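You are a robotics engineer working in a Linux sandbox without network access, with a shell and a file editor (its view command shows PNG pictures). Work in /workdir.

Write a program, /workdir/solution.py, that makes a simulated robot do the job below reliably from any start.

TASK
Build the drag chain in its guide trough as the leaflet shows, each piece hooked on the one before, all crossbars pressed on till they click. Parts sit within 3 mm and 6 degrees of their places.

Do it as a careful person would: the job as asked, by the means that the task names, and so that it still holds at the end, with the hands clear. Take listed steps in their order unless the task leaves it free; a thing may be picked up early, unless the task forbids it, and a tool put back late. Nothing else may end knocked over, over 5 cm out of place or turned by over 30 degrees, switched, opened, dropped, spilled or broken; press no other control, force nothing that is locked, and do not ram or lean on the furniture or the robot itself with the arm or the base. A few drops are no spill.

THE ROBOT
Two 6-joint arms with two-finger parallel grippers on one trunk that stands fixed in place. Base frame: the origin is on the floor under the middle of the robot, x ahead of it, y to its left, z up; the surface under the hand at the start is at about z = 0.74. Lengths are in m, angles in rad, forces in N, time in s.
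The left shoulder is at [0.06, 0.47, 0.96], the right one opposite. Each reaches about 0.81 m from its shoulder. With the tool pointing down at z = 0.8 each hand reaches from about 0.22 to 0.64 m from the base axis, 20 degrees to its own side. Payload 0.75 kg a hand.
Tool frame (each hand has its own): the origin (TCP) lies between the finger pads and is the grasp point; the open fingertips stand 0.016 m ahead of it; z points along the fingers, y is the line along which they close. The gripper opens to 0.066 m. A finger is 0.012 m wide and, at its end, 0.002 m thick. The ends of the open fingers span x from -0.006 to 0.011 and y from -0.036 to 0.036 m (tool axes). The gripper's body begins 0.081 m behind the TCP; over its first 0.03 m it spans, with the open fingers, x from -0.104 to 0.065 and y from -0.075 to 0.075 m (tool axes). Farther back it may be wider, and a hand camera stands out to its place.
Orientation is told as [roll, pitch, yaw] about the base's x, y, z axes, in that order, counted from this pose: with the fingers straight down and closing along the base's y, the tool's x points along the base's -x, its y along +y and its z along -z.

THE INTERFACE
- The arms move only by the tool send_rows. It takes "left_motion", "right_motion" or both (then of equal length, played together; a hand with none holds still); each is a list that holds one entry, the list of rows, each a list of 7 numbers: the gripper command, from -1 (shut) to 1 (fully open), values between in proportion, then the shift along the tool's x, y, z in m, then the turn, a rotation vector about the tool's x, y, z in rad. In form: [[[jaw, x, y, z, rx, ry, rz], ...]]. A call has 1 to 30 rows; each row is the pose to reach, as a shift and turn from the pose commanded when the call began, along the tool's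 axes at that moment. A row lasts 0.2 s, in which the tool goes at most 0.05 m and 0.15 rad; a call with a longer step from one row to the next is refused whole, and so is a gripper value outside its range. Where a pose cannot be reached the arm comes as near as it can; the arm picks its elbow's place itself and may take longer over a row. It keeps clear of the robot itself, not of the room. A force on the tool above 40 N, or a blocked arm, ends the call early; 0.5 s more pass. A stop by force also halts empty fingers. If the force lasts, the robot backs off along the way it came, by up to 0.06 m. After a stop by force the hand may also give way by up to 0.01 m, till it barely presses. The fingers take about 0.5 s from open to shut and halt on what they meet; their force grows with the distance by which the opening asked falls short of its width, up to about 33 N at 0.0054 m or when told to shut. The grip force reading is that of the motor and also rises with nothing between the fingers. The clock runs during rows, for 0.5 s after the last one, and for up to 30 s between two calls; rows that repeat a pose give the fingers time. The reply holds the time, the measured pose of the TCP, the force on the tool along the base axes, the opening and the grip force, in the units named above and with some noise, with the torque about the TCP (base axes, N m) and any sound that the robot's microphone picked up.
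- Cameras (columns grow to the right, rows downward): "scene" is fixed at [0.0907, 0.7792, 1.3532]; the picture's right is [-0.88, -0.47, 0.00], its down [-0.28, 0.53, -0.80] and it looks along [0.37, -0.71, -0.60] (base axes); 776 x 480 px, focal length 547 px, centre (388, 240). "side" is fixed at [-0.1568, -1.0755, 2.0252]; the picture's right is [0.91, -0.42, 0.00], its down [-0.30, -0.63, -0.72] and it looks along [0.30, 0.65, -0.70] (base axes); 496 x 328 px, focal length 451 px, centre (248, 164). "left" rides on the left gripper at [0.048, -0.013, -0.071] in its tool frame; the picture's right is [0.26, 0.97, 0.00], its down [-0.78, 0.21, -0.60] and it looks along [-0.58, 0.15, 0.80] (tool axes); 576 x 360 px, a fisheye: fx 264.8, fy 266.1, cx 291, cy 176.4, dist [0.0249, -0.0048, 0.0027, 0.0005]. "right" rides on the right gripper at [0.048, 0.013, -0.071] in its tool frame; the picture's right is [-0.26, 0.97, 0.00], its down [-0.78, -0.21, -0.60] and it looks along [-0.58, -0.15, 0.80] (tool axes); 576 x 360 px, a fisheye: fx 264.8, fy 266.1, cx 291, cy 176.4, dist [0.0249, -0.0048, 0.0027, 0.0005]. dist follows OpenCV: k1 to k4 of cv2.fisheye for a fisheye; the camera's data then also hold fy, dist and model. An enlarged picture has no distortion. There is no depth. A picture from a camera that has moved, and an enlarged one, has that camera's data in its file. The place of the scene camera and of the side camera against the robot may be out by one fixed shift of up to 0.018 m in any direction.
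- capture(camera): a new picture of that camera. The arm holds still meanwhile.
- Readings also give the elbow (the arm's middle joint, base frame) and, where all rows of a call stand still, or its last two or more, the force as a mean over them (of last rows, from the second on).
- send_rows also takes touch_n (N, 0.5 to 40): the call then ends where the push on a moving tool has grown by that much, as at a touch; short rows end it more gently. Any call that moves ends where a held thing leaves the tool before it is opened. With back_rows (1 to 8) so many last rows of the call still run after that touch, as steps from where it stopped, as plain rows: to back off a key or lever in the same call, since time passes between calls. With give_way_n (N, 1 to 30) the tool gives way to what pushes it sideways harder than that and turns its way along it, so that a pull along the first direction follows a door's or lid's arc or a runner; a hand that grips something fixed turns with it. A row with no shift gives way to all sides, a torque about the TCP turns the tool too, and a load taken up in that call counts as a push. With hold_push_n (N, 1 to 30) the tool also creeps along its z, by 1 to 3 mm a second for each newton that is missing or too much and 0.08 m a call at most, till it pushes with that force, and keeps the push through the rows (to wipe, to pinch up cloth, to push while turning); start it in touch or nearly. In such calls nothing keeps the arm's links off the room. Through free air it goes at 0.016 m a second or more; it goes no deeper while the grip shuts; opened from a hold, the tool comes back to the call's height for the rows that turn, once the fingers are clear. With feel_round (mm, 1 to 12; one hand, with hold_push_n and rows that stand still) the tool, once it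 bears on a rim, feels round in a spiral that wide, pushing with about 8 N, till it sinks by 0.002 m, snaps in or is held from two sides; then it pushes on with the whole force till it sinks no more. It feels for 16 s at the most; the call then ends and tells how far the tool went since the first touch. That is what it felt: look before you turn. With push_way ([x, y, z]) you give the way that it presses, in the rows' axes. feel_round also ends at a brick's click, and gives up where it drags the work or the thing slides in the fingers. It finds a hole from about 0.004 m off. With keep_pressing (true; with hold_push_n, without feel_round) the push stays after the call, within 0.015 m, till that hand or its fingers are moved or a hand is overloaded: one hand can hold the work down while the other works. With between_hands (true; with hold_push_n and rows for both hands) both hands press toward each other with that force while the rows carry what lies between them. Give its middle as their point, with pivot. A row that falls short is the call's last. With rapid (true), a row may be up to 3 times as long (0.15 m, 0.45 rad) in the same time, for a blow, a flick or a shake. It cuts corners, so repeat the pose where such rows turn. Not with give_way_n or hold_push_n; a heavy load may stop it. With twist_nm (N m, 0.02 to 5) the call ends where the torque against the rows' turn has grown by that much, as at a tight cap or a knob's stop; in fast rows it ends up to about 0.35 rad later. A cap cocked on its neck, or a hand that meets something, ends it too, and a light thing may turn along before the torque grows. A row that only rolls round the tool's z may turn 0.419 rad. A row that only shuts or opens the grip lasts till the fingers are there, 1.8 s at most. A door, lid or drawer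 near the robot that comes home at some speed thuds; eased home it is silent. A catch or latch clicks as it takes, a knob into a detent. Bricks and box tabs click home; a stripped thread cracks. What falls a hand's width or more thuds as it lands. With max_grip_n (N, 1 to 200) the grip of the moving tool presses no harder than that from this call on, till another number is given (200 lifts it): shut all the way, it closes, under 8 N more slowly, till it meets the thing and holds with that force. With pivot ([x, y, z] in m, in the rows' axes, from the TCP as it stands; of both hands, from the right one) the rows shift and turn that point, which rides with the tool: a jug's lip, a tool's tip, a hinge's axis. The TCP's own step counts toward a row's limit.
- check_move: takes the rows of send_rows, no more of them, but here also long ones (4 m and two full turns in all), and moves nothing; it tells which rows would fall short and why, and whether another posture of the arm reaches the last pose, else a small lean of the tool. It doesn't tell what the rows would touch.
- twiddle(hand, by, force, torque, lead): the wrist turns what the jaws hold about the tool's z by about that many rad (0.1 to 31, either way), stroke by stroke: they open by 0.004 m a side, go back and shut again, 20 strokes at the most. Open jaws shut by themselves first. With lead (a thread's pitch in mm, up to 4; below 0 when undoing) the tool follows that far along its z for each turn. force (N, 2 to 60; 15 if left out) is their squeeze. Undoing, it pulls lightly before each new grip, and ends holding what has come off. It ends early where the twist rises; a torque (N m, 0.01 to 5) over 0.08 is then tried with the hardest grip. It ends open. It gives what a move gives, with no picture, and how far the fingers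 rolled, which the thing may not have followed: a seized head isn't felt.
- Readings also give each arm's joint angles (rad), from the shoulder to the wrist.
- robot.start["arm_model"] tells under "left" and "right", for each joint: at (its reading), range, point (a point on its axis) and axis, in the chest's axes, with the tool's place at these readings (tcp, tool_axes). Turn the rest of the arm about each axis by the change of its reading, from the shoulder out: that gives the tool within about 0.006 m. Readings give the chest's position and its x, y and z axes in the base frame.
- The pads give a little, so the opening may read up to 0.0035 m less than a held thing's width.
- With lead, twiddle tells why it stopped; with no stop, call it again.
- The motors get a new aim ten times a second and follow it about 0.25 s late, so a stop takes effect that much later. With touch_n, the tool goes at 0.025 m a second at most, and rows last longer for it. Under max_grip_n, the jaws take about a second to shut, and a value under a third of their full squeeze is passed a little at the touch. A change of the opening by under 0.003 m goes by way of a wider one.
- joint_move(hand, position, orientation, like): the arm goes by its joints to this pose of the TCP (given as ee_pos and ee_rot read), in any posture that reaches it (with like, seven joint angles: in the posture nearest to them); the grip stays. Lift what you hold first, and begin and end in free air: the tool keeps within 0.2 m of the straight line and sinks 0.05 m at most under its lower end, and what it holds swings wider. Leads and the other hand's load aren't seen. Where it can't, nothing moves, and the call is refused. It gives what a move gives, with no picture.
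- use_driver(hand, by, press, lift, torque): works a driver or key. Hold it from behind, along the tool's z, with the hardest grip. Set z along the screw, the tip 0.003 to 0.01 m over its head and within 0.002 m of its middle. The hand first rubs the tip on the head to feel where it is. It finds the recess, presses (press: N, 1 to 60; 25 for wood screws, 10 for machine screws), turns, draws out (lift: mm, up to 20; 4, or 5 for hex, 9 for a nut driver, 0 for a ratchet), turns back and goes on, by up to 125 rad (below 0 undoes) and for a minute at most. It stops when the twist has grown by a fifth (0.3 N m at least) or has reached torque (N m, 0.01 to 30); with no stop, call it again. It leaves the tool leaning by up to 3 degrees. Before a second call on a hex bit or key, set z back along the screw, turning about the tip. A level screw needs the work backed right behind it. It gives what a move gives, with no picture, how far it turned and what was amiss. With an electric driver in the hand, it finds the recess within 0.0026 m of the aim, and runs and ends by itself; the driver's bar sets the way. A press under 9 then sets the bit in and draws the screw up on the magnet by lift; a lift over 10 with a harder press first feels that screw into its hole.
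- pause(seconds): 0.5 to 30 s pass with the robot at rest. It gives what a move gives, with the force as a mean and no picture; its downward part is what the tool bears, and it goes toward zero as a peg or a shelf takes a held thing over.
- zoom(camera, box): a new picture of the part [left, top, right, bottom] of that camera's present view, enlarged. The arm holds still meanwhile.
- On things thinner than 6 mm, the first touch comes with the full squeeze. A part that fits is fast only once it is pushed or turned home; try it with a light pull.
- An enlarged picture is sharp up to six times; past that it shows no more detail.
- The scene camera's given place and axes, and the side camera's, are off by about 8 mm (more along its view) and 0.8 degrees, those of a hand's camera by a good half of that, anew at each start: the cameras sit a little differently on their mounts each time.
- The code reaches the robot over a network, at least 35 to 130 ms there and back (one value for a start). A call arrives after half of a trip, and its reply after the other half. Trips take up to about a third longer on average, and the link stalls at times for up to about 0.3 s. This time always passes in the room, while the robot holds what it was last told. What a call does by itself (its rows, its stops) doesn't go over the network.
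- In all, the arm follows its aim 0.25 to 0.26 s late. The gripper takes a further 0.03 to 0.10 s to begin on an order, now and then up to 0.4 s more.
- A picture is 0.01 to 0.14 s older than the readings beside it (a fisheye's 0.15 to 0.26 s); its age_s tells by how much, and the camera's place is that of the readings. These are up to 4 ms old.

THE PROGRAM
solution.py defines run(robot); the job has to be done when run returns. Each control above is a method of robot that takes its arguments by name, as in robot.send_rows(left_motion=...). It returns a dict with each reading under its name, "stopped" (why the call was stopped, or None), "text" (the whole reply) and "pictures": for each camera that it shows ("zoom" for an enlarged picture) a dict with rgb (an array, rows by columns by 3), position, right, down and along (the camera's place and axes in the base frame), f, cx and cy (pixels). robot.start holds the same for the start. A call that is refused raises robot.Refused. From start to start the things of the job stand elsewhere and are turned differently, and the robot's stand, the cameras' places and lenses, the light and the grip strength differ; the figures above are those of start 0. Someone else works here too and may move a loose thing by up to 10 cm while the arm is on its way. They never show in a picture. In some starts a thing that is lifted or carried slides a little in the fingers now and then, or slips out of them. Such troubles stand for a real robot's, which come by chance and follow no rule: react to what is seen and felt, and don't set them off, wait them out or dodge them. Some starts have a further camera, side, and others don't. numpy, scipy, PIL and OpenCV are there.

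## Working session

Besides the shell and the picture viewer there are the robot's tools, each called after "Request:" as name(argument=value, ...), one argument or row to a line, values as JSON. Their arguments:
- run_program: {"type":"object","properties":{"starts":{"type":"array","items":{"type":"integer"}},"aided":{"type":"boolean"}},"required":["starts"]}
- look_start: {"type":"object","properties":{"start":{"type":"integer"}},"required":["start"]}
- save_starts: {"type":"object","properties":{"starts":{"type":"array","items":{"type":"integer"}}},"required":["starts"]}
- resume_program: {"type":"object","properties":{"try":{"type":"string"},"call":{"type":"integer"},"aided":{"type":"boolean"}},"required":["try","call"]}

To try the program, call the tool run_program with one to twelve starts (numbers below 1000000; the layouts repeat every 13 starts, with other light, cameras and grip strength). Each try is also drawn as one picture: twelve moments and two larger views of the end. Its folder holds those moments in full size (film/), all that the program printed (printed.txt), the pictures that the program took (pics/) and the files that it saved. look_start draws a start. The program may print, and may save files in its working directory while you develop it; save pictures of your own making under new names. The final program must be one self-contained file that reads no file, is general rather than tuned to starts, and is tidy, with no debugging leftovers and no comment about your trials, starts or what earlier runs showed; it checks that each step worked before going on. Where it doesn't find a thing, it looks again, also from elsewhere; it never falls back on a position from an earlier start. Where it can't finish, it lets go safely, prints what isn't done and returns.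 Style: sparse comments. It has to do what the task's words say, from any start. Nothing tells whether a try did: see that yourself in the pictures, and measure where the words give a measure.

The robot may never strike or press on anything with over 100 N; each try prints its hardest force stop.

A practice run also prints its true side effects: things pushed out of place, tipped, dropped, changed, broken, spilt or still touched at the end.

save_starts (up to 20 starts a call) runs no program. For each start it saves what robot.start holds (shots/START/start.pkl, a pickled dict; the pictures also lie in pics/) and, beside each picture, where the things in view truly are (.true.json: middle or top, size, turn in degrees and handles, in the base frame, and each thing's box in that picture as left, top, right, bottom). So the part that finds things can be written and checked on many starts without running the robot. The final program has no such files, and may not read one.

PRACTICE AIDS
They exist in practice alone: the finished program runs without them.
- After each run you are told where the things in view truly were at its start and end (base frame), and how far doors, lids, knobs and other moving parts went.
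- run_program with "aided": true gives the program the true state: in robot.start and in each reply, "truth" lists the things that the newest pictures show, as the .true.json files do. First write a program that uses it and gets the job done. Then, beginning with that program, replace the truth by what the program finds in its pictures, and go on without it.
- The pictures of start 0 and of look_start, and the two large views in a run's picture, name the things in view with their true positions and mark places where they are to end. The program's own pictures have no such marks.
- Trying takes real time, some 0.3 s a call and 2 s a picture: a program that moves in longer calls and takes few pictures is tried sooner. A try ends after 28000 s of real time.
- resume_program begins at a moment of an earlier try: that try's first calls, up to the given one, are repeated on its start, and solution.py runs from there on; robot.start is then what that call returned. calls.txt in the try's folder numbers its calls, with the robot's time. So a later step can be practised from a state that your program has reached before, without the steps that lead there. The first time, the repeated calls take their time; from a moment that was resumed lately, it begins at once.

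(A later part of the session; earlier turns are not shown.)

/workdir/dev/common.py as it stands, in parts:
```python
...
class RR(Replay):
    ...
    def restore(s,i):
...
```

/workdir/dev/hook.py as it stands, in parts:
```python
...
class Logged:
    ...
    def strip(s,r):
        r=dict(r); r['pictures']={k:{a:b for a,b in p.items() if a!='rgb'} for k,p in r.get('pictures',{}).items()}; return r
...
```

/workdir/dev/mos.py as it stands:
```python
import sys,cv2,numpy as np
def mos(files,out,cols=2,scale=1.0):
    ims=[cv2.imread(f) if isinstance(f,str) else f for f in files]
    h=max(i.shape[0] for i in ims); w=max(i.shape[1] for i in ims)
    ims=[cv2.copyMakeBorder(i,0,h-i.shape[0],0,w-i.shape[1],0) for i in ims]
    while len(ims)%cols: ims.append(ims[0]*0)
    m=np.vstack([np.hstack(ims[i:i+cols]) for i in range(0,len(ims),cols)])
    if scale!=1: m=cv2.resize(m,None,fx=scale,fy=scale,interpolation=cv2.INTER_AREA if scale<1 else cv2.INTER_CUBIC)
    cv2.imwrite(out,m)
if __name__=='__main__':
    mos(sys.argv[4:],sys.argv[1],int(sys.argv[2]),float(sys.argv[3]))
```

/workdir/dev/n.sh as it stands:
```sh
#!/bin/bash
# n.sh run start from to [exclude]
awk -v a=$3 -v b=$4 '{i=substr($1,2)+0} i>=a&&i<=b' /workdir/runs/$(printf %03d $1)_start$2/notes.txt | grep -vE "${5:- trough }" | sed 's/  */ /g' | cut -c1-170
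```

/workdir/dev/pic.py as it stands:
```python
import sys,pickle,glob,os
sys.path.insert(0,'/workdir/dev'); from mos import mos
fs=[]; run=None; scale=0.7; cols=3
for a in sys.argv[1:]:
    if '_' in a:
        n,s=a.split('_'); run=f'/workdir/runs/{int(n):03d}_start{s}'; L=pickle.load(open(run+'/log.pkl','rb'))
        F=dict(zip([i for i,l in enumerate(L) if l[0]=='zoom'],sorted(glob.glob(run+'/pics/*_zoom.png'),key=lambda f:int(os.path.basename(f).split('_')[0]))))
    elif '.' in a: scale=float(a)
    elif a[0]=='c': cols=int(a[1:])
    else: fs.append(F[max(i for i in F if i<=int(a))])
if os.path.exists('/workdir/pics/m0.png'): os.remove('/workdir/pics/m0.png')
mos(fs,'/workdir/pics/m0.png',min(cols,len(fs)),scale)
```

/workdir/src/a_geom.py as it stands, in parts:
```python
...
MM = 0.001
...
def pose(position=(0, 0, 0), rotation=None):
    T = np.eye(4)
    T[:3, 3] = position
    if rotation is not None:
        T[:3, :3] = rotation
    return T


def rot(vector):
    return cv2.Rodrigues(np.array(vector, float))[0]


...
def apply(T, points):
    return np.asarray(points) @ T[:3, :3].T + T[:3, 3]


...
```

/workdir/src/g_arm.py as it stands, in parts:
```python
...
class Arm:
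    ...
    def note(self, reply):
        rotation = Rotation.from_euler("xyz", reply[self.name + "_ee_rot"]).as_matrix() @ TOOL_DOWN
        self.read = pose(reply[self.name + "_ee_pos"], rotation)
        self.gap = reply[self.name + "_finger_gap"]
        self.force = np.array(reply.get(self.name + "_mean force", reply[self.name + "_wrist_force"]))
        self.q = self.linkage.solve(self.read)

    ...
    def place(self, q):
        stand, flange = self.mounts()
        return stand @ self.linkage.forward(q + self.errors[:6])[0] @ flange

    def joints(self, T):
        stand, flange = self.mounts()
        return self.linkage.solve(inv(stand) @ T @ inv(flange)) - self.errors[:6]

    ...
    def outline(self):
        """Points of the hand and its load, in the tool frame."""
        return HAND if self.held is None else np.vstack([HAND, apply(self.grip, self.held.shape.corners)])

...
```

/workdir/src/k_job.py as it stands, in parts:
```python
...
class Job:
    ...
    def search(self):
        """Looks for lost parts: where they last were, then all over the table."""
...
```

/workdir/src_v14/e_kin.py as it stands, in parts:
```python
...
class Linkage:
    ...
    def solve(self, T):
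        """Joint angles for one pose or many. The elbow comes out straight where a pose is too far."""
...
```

```bash
cd /workdir; grep -nE "MOVE|STOP|FITTED|SEARCH" runs/016_start103/notes.txt | sed 's/  */ /g' | cut -c1-140 | head -40
```

```text
15:[33] MOVE anchor 0 right 3.9 [574.9 -153.5 768.0] [-19 0 17] w56 f[0.0 0.0 0.0] p-20 y0 r0
24:[54] MOVE anchor 0 left 0.0 [375.2 67.3 767.5] [-19 0 17] w56 f[0.0 0.0 0.0] p0 y0 r0
40:[85] FITTED anchor 0 [-0.5 -0.2 0.4 -0.0 0.0 -0.4] [-0.5 -0.2 0.4] 0
41:[85] MOVE link 1 left 0.6 [482.0 303.2 767.0] [-5 0 17] w56 f[0.0 0.0 180.0] p10 y0 r0
68:[122] FITTED link 1 [-0.2 0.0 0.9 -0.1 -0.3 -0.7] [49.1 -1.0 0.9] 0
69:[122] MOVE link 2 right 2.7 [632.2 -452.0 765.6] [ 0 0 17] w56 f[0.0 0.0 0.0] p30 y0 r0
91:[156] FITTED link 2 [1.5 -0.3 0.4 -0.3 -0.1 -1.1] [101.1 -0.9 0.4] 0
92:[156] MOVE link 3 right 1.1 [362.0 -272.2 767.1] [-5 0 17] w56 f[0.0 0.0 0.0] p20 y0 r0
114:[190] FITTED link 3 [0.5 0.1 0.7 -0.1 -0.7 -0.7] [151.0 -0.8 0.7] 0
115:[190] MOVE link 4 right 0.3 [428.1 -418.8 767.6] [ 0 0 17] w56 f[0.0 0.0 0.0] p0 y0 r0
118:[192] SEARCH ['link'] 0.44 -0.43
120:[194] MOVE link 4 right 2.3 [485.7 -350.9 767.4] [-5 0 17] w56 f[0.0 0.0 0.0] p10 y0 r0
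141:[225] FITTED link 4 [0.2 0.1 1.0 -0.2 -0.2 -0.5] [200.0 -1.2 1.0] 0
142:[225] MOVE link 5 left 6.1 [659.3 251.5 760.1] [-5 0 17] w56 f[0.0 0.0 180.0] p30 y0 r0
152:[245] STOPPED stopped in row 3 (left hand): the force on the tool passed its limit at 45 N (the readings are from after the 
161:[253] SEARCH ['bar'] 0.35 -0.03
162:[256] SEARCH ['bar'] 0.4 0.02
165:[259] MOVE link 5 left 5.9 [400.7 261.5 766.4] [-5 0 17] w56 f[0.0 0.0 180.0] p20 y0 r0
174:[280] MOVE link 5 right 0.0 [351.5 -67.4 767.5] [-5 0 17] w56 f[0.0 0.0 0.0] p0 y0 r0
192:[305] STOPPED stopped in row 3 (right hand): the force on the tool passed its limit at 42 N (the readings are from after the
199:[314] SEARCH ['bar', 'bar'] 0.33 -0.12
202:[316] MOVE link 5 right 2.0 [479.4 -367.1 768.3] [-5 0 17] w56 f[0.0 0.0 180.0] p0 y0 r0
227:[353] FITTED link 5 [-0.1 -0.9 1.3 -0.2 -0.2 0.7] [249.6 -2.2 1.3] 0
228:[353] MOVE link 6 left 8.6 [583.6 96.4 768.1] [-5 0 17] w56 f[0.0 0.0 0.0] p20 y7 r-7
232:[356] MOVE link 6 left 12.3 [569.4 44.6 767.5] [-5 0 17] w56 f[0.0 0.0 180.0] p20 y-7 r14
241:[377] MOVE link 6 right 0.0 [385.7 -90.5 818.8] [-5 0 17] w56 f[0.0 0.0 0.0] p0 y0 r0
245:[381] SEARCH ['link'] 0.39 -0.06
247:[383] SEARCH ['link'] 0.4 -0.12
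249:[385] MOVE link 6 right 18.0 [368.1 -162.7 778.0] [-13.0 20.0 17.0] w34 f[-90.0 -0.0 -0.0] p0 y0 r15
259:[403] STOPPED stopped in row 1 (right hand): the held thing left the tool; the commanded pose is now the measured one
260:[403] SEARCH ['link'] 0.55 -0.36
262:[406] MOVE link 6 right 19.9 [436.4 -349.6 778.0] [ 0 24 18] w8 f[0.0 0.0 0.0] p30 y15 r-15
272:[425] STOPPED stopped in row 3 (right hand): the force on the tool passed its limit at 40 N (the readings are from after the
278:[432] SEARCH ['link'] 0.47 -0.41
280:[434] MOVE link 6 right 3.0 [571.6 -395.3 768.1] [-5 0 17] w56 f[0.0 0.0 180.0] p0 y0 r0
303:[466] FITTED link 6 [0.3 0.0 0.8 -0.3 0.2 0.0] [298.6 -0.0 0.8] 0
304:[466] SEARCH ['bar'] 0.39 0.0
306:[469] MOVE end 7 right 0.6 [600.8 -240.2 768.0] [ 4 0 17] w56 f[0.0 0.0 180.0] p-10 y0 r0
337:[513] MOVE end 7 right 2.0 [566.0 -341.5 798.1] [ 4 0 17] w56 f[0.0 0.0 0.0] p0 y0 r0
340:[516] SEARCH ['end'] 0.55 -0.35
```

View /workdir/runs/016_start103/film.png

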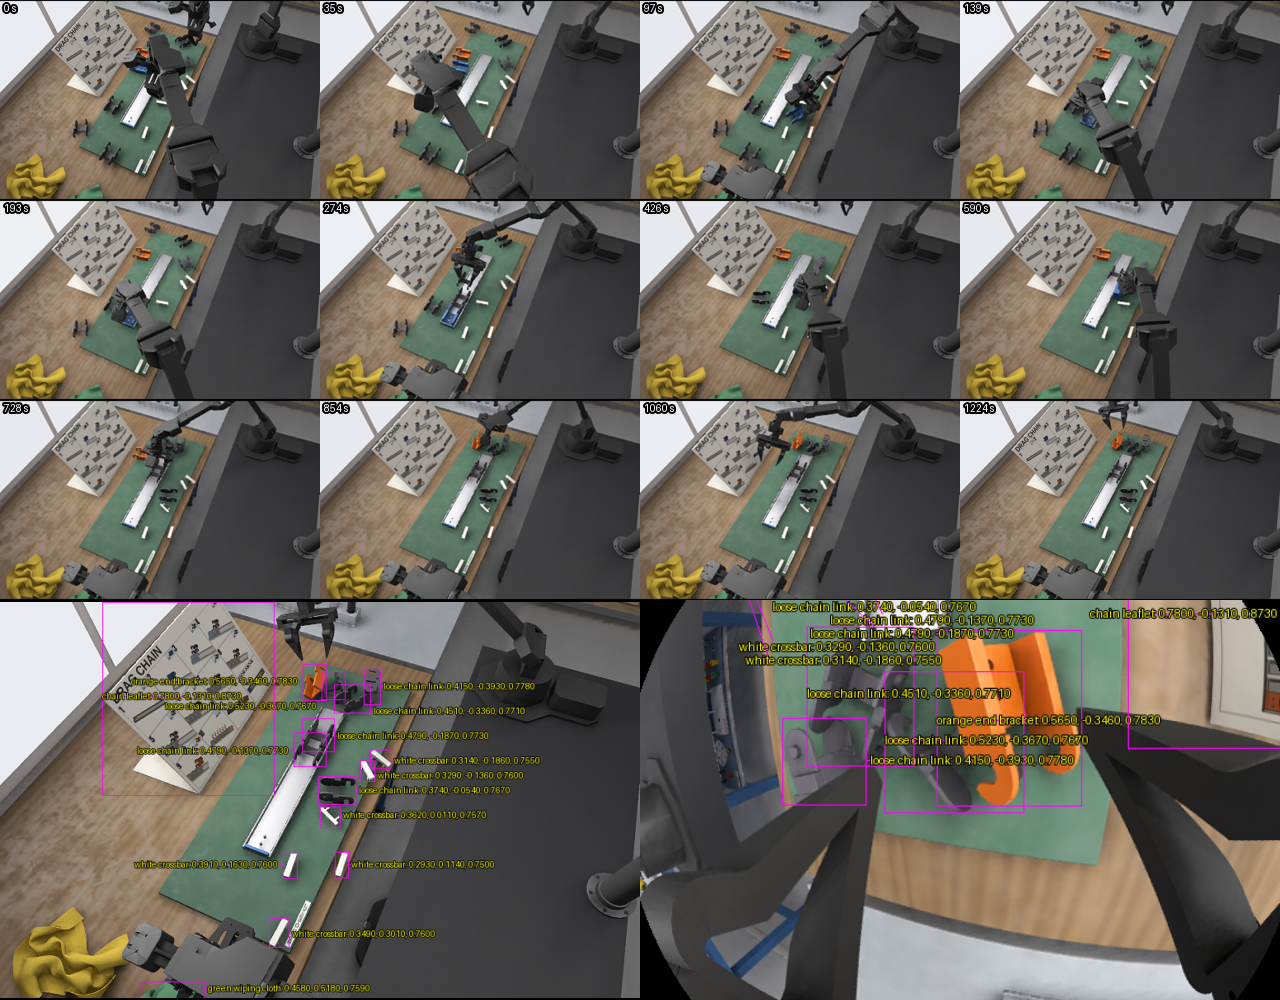

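```bash
cd /workdir; dev/n.sh 16 103 208 256; python3 dev/pic.py 16_103 225 229 231 237 240 250 0.55 c3
```

```text
[208] load 0.7 [0.0 -0.0 0.0 -0.1 0.1 0.0] 0.055
[210] load 0.7 [-0.0 0.0 0.0 0.0 -0.1 -0.0] 0.055
[210] line 0 [-0.3 0.1 -8.6 0.7 -0.4 -0.1]
[210] sink 0 [0.5 -0.0 41.3] [0.0 0.0 0.0] 0
[211] sink 0 [0.8 -0.1 37.9] [1.0 0.9 0.3] 0
[212] sink 0 [0.5 0.4 33.9] [-0.1 0.1 0.8] 0
[213] sink 0 [1.5 0.2 28.1] [2.0 -0.6 0.1] 0
[214] sink 0 [1.8 0.4 23.5] [2.2 -1.3 -0.7] 0
[215] sink 0 [1.8 0.1 20.7] [1.3 -1.9 -0.1] 0
[216] sink 0 [1.0 0.2 16.5] [2.5 -0.8 0.2] 0
[217] sink 0 [0.8 0.3 12.1] [2.6 -3.2 -0.0] 0
[218] sink 0 [0.7 0.5 7.0] [4.3 -3.6 1.3] 0
[219] sink 0 [0.5 1.3 2.9] [3.0 -3.0 0.4] 0
[220] sink 0 [-0.6 1.3 1.7] [3.7 -3.1 1.9] 0
[221] sink 0 [-2.1 2.4 1.3] [5.2 -4.0 5.0] 0
[225] FITTED link 4 [0.2 0.1 1.0 -0.2 -0.2 -0.5] [200.0 -1.2 1.0] 0
[225] MOVE link 5 left 6.1 [659.3 251.5 760.1] [-5 0 17] w56 f[0.0 0.0 180.0] p30 y0 r0
[229] hover True [0.0 -0.1 0.3 -0.1 -0.2 -0.1] [-0.4 -0.3 0.6 0.1 -0.4 -0.4]
[231] hover True [0.0 -0.1 0.2 -0.0 -0.3 -0.1] [1.3 0.3 -0.4 0.3 -0.0 -0.2]
[236] at 2.1 [-1.8 -0.3 -0.5 0.5 0.5 -0.2]
[237] gap 0.0552 [-0.1 0.4 2.6]
[239] load 0.76 [1.1 -0.2 -0.7 0.8 0.1 -0.8] 0.0552
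[239] put down [374.6 -65.7 750.0]
[241] slid? 0.2 0.61 [0.5 0.5 14.2 -1.3 0.3 0.2]
[241] load 0.61 [0.5 0.5 14.2 -1.3 0.3 0.2] 0.0551
[241] LOST bar [380.4 -3.7 761.5]
[245] STOPPED stopped in row 3 (left hand): the force on the tool passed its limit at 45 N (the readings are from after the 
[245] put down [413.2 264.0 750.0]
[247] slid? 0.16 0.25 [14.0 0.0 -2.7 3.0 19.1 4.1]
[247] load 0.16 [0.5 -0.5 1.5 0.1 -0.5 -0.6] 0.0628
[247] LOST bar [348.7 301.3 760.8]
[253] LOST link [410.5 265.4 766.6]
[253] found link [400.7 261.5 766.5] 0.66
[253] found bar [346.5 302.1 758.0] 0.64
[253] PARKED loose [-12.5 -2.5 -0.6 0.1 -0.0 9.8]
[253] SEARCH ['bar'] 0.35 -0.03
[256] SEARCH ['bar'] 0.4 0.02
```

View /workdir/pics/m0.png

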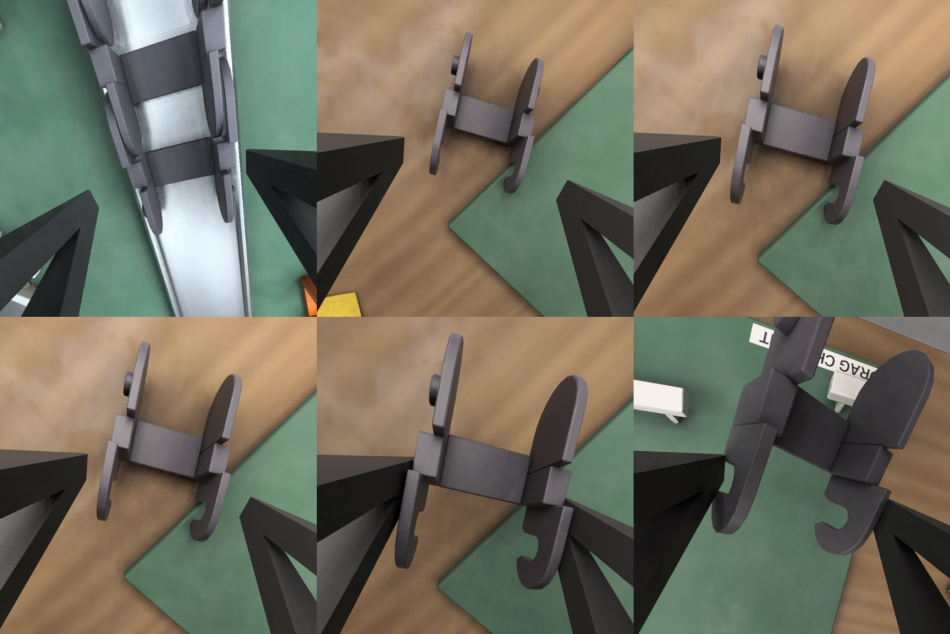

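```bash
cd /workdir; cat > dev/t_path.py <<'E'
exec(open('/workdir/dev/common.py').read())
R=RR(sys.argv[1]); i0,i1=int(sys.argv[2]),int(sys.argv[3])
for i in range(i0,i1+1):
    n,k,r=R.L[i]
    if n!='send_rows':
        print(i,'pic',[(t['name'][:6],t['centre']) for t in r.get('truth') or [] if abs(t['centre'][0]-.48)<.13 and abs(t['centre'][1])<.13 and t['name'][0] in 'bl']); continue
    j,v=R.restore(i); a=j.arms['right_motion' in k]; a.note([l[2] for l in R.L[:i] if l[0]!='zoom'][-1]); prev=a.read; rows=k[a.name+'_motion'][0]
    P=[a.place(a.linkage.solve(prev@pose(w[1:4],rot(w[4:])))) for w in rows]; a.note(r)
    print(i,a.name,r['time_s'],a.force,a.gap,r.get('heard'),[l[:150] for l in r['text'].splitlines() if 'reach' in l])
    if len(rows)>9: print(np.array([[*T[:3,3]/MM,apply(T,a.outline())[:,2].min()/MM,*a.joints(T)*10] for T in P]).round().astype(int).T)
E
python3 dev/t_path.py 16_103 223 246 | cut -c1-230; python3 dev/pic.py 16_103 241 256 259 0.55 c3
```

```text
223 right 334.5 [-3.21 -2.6   1.54] 0.0661 None []
224 right 336.5 [ 2.6  3.1 -0.2] 0.0661 None []
225 pic [('blue a', [0.482, 0.109, 0.773]), ('loose ', [0.586, 0.099, 0.767]), ('loose ', [0.482, 0.058, 0.773]), ('loose ', [0.481, -0.093, 0.773]), ('loose ', [0.481, -0.042, 0.773]), ('loose ', [0.482, 0.008, 0.773])]
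226 right 341.5 [2.77 0.27 0.28] 0.0661 None []
[[ 472  476  480  481  479  475  468  459  447  433  417  400  380  359  345  337  337  337]
 [-108 -127 -155 -184 -213 -241 -269 -297 -323 -348 -372 -394 -415 -434 -445 -451 -451 -451]
 [ 829  842  860  877  893  908  922  934  945  954  962  969  974  977  978  978  978  978]
 [ 812  825  844  860  876  890  904  916  927  937  945  952  957  961  962  962  962  962]
 [   7    6    6    6    5    5    4    4    3    3    2    2    2    1    1    1    1    1]
 [  -6   -6   -7   -8   -9   -9  -10  -11  -12  -12  -13  -14  -14  -15  -16  -16  -16  -16]
 [  10   10   11   11   12   13   13   14   15   15   16   17   18   18   19   19   19   19]
 [   2    2    1    1    1    1    1    1    1    1    1    0    0    0    0    0    0    0]
 [  11   11   11   11   11   12   12   12   12   12   12   12   12   12   12   12   12   12]
 [  22   21   20   18   16   15   13   12   10    9    7    6    4    3    2    1    1    1]]
227 left 346.3 [-4.6  1.5  0.4] 0.0661 None []
[[343 357 378 399 419 439 458 477 496 514 531 547 563 577 591 604 616 627 633 636 636]
 [449 444 436 428 420 411 402 393 384 375 365 355 345 336 326 316 306 297 290 287 287]
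 [984 983 982 980 976 972 966 960 952 944 934 924 913 901 888 875 861 847 837 832 832]
 [966 966 964 961 956 951 945 938 930 921 912 902 891 880 868 856 843 830 821 816 816]
 [ -1  -1  -1  -1  -1  -1  -1  -1  -2  -2  -2  -2  -2  -2  -2  -2  -2  -2  -2  -2  -2]
 [-16 -16 -15 -14 -14 -13 -13 -12 -11 -11 -10  -9  -9  -8  -8  -7  -6  -6  -5  -5  -5]
 [ 19  18  18  17  17  16  15  15  14  14  13  13  12  11  11  10  10   9   9   9   9]
 [  0   0   0   0   0  -1  -1  -1  -1  -1  -1  -2  -2  -2  -2  -2  -2  -3  -3  -3  -3]
 [ 13  12  12  12  12  12  12  12  11  11  11  11  11  11  10  10  10  10  10  10  10]
 [ -1  -1  -3  -4  -5  -6  -7  -9 -10 -11 -12 -13 -14 -16 -17 -18 -19 -20 -21 -21 -21]]
228 left 347.0 [-1.9  0.4  0. ] 0.0661 None []
229 pic [('blue a', [0.482, 0.109, 0.773]), ('loose ', [0.586, 0.099, 0.767]), ('loose ', [0.482, 0.058, 0.773]), ('loose ', [0.481, -0.093, 0.773]), ('loose ', [0.481, -0.042, 0.773]), ('loose ', [0.482, 0.008, 0.773])]
230 left 348.8 [-3.56  1.35  0.84] 0.0661 None []
231 pic [('blue a', [0.482, 0.109, 0.773]), ('loose ', [0.586, 0.099, 0.767]), ('loose ', [0.482, 0.058, 0.773]), ('loose ', [0.481, -0.093, 0.773]), ('loose ', [0.481, -0.042, 0.773]), ('loose ', [0.482, 0.008, 0.773])]
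232 left 350.1 [-5.5  0.6  0.5] 0.0661 None []
233 left 351.2 [-4.6  1.2  1.6] 0.0661 None []
234 left 352.4 [-4.7  1.8  0.8] 0.0661 None []
235 left 353.6 [-2.5  0.2  1.1] 0.0661 None []
236 left 354.7 [ 1.  -0.5  0.7] 0.0661 None []
237 left 356.1 [-0.09  0.39  2.58] 0.0552 None []
238 left 357.8 [ 1.28  0.3  -1.87] 0.0552 None []
239 pic [('blue a', [0.482, 0.109, 0.773]), ('loose ', [0.586, 0.099, 0.767]), ('loose ', [0.482, 0.058, 0.773]), ('loose ', [0.481, -0.093, 0.773]), ('loose ', [0.481, -0.042, 0.773]), ('loose ', [0.482, 0.008, 0.773])]
240 left 362.0 [-4.38  4.39 17.85] 0.0551 None []
[[649 648 633 617 599 579 557 534 508 481 453 423 391 372 369 369 369]
 [265 264 230 197 165 134 104  76  50  25   2 -20 -39 -49 -46 -46 -46]
 [819 843 841 840 840 840 840 839 839 839 839 839 839 836 806 806 806]
 [784 808 806 806 806 807 807 807 808 808 808 809 809 806 776 776 776]
 [ -3  -3  -3  -4  -4  -5  -6  -6  -7  -7  -8  -8  -9  -9  -9  -9  -9]
 [ -4  -5  -5  -5  -5  -5  -5  -5  -5  -6  -6  -6  -6  -6  -5  -5  -5]
 [  7   7   7   7   8   8   8   9   9   9   9  10  10  10  10  10  10]
 [ -3  -3  -3  -3  -3  -3  -3  -3  -4  -4  -4  -4  -4  -4  -4  -4  -4]
 [ 10  11  10  10  10  10   9   9   9   9   8   8   8   8   7   7   7]
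 [-22 -22 -22 -22 -22 -22 -22 -22 -22 -22 -21 -21 -21 -21 -21 -21 -21]]
241 pic [('blue a', [0.438, 0.056, 0.792]), ('loose ', [0.572, 0.047, 0.767]), ('loose ', [0.417, 0.01, 0.785]), ('loose ', [0.377, -0.084, 0.826]), ('loose ', [0.406, -0.087, 0.781]), ('loose ', [0.406, -0.037, 0.781])]
242 left 366.4 [-5.84  0.72 28.97] 0.0579 None []
243 left 367.5 [-7.1  3.3 32.3] 0.0587 None []
244 left 369.2 [-6.2 -0.5 34.5] 0.0635 None []
245 left 370.3 [-2.1  2.4  4.9] 0.0635 None []
246 left 375.0 [-0.08  0.02  0.74] 0.0628 None []
[[371 374 384 393 402 410 417 423 428 430 434 434 436 436 436 435 436 436 436]
 [-59 -55 -36 -16   5  27  50  74  98 124 150 176 202 227 252 267 266 266 266]
 [843 861 862 864 866 867 868 869 869 853 853 849 848 847 844 840 827 827 827]
 [813 831 831 831 831 831 831 831 830 816 817 815 815 815 816 812 799 799 799]
 [-10  -9  -9  -9  -8  -8  -8  -7  -7  -6  -6  -6  -5  -5  -4  -4  -4  -4  -4]
 [ -6  -7  -7  -7  -7  -7  -7  -7  -7  -7  -7  -7  -7  -6  -6  -6  -6  -6  -6]
 [ 11  11  11  11  11  11  11  10  10  10  10  10  11  11  11  11  11  11  11]
 [ -5  -5  -4  -4  -4  -4  -3  -3  -3  -3  -3  -2  -2  -2  -2  -2  -2  -2  -2]
 [  6   7   7   8   9  10  11  11  12  13  14  14  15  15  16  16  16  16  16]
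 [-20 -20 -19 -18 -17 -16 -14 -13 -12 -11  -9  -8  -7  -5  -4  -3  -3  -3  -3]]
```

View /workdir/pics/m0.png

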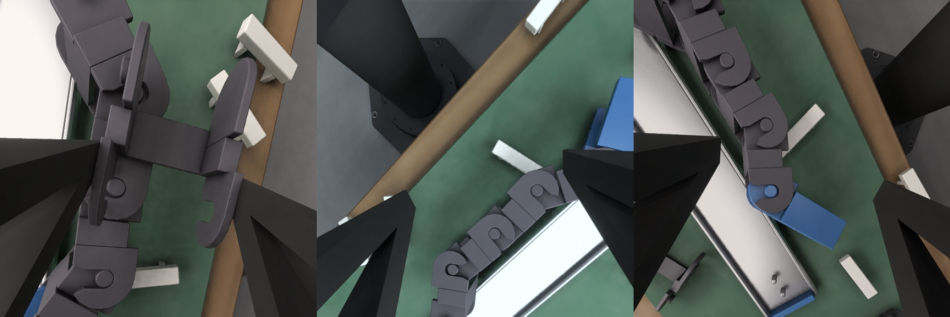

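```bash
cd /workdir; cat > dev/bars.py <<'E'
import sys,glob,re
kind=sys.argv[2] if len(sys.argv)>2 else 'bar'
for d in sorted(glob.glob(f'/workdir/runs/{int(sys.argv[1]):03d}_start*')):
    out=[]; on=False; ph=0
    for l in open(d+'/notes.txt'):
        l=re.sub(' +',' ',l.strip())
        if 'MOVE' in l:
            on=f'MOVE {kind}' in l
            if on: m=re.search(r'MOVE \w+ (\w+) (\w).* (w\d+).* (p\S+)',l); out.append([l.split()[0]+' '+' '.join(m.groups())+':'])
        elif not on: pass
        elif ' sink ' in l:
            v=[float(x) for x in re.findall(r'-?\d+\.?\d*',l)]
            if (ph or v[7]>3) and v[0]!=last: out[-1].append(f'{"s" if v[1] else ""}{v[2]:.0f},{v[4]:.0f}/{v[7]:.0f}'+'*'*(v[8]>0))
            last=v[0] if ph or v[7]>3 else 0
        elif ' line ' in l: out[-1].append('|'+'-+'[l.split()[2]=='1']); ph=last=0
        elif 'sweep' in l: out[-1].append('>'); ph=1
        elif l.endswith('right'): out[-1].append('R')
        elif 'PRESS' in l: out[-1].append('P'); ph=0
        elif 'HEARD' in l: out[-1].append('POP')
        elif 'FITTED' in l: out[-1].append('OK')
    print(d[-8:]); [print(' ',' '.join(o)) for o in out if len(o)>1]
E
python3 dev/bars.py 16; cat > /tmp/e.py <<'E'
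exec(open('/workdir/dev/common.py').read())
for d in sorted(glob.glob('runs/01[46]_start*')):
    L=pickle.load(open(d+'/log.pkl','rb')); F=[]
    for i,(n,k,r) in enumerate(L[:-1]):
        if n=='send_rows' and L[i+1][0]=='zoom':
            h=list(k)[0][:-7]; F.append(r.get(h+'_mean force',r[h+'_wrist_force']))
    F=np.array(F); print(d[-12:],F.min(0),F.max(0))
E
python3 /tmp/e.py; grep -h FITTED runs/016_start10[09]/notes.txt | sed 's/.*FITTED//; s/\[[^]]*\]//' | tr '\n' ' '
```

```text
start100
  [330] 1 l w13 p0: |- 4,7/8 > 4,7/10 3,6/8 2,7/6 -2,5/2 -2,4/3 -2,4/2 R -1,2/1* OK
  [367] 2 l w13 p0: |- 4,7/8 > 4,7/7 3,7/6 2,7/6 -1,5/3 -1,5/2 -1,4/2 R -2,2/1* POP OK P
  [414] 3 l w13 p20: |- > 4,8/3 4,7/7 3,7/6 -0,5/0 -0,4/2 R -1,1/0* OK
  [449] 4 l w13 p20: |- 4,19/4 s4,8/4 > s3,8/4 s1,7/3 s-1,4/1 R s-1,1/4* OK
  [476] 5 r w13 p20: |+ -5,9/5 > -5,8/9 -4,8/9 -2,8/7 -0,8/6 6,5/3 R 4,3/4* OK
  [557] 6 r w13 p-10: |+ -5,8/5 > -5,7/10 -4,7/8 -3,7/8 -0,7/2 1,5/3 1,4/4 R 2,1/4* OK
start103
start109
  [398] 1 l w13 p10: |- 6,7/4 > 6,7/10 5,7/7 4,7/7 1,3/2 R -1,2/4* OK
  [434] 2 l w13 p20: |- 6,7/8 > 5,7/6 3,7/5 -1,5/2 -1,4/2 R -2,2/3* OK
  [467] 3 r w13 p20: |+ -6,8/6 > -6,7/6 -4,7/7 1,4/0 R -1,2/3* OK
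  [501] 4 r w13 p10: |+ -6,7/5 > -6,7/10 -5,7/8 -2,4/1 R -2,2/1* OK
  [533] 5 r w13 p10: |- 4,8/5 > 3,8/7 2,8/7 0,8/8 -2,3/1 R -3,3/4* OK
  [588] 6 r w13 p0: |- > 4,8/3 3,8/5 2,7/7 0,7/9 -2,5/1 -3,2/4 R -3,2/4* OK
014_start100 [-4.41 -3.67 -2.9 ] [5.  5.  7.4]
014_start101 [-4.91 -3.7  -2.9 ] [4.7  3.9  1.63]
014_start102 [-4.47 -5.1  -2.79] [6.6  4.5  1.23]
014_start103 [-4.21 -4.78 -3.  ] [4.2 4.6 1.4]
014_start104 [-4.55 -3.97 -2.55] [3.9 4.6 1.4]
014_start106 [-5.15 -3.9  -2.5 ] [4.3  4.4  1.19]
014_start108 [-5.97 -4.9  -2.6 ] [5.61 4.1  1.23]
014_start109 [-4.47 -7.1  -2.46] [4.79 6.27 1.32]
016_start100 [-4.4  -4.7  -2.58] [4.32 4.   1.24]
016_start103 [-5.93 -5.   -4.45] [ 6.51  4.39 26.18]
016_start109 [-4.56 -4.39 -2.7 ] [4.59 4.81 1.29]
 anchor 0  [1.0 -0.5 0.8] 0  link 1  [50.8 -0.7 1.5] 0  link 2  [99.7 -1.1 1.3] 0  link 3  [150.0 -0.3 0.8] 0  link 4  [200.7 -0.9 0.8] 0  link 5  [251.4 -0.9 1.1] 0  link 6  [301.8 -1.0 0.9] 0  end 7  [352.4 -0.8 0.9] 0  bar 1  [50.2 0.1 17.3] 1  bar 2  [99.7 -0.2 18.0] 1  bar 3  [150.1 -0.8 16.3] 3  bar 4  [199.9 -0.9 16.2] 4  bar 5  [248.5 -0.7 16.6] 5  bar 6  [302.2 -1.5 17.1] 6  anchor 0  [-2.6 -0.0 0.8] 0  link 1  [50.0 0.7 0.4] 0  link 2  [100.3 0.1 1.0] 0  link 3  [150.0 0.1 1.3] 0  link 4  [197.4 0.5 1.4] 0  link 5  [246.5 0.5 0.8] 0  link 6  [297.7 0.0 0.9] 0  end 7  [348.3 -1.1 1.3] 0  bar 1  [48.4 -0.2 18.6] 1  bar 2  [98.5 -1.4 18.0] 2  bar 3  [148.6 -1.2 17.2] 3  bar 4  [199.1 -0.9 16.5] 4  bar 5  [249.3 0.7 16.2] 5  bar 6  [298.9 1.5 17.0] 6 
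```

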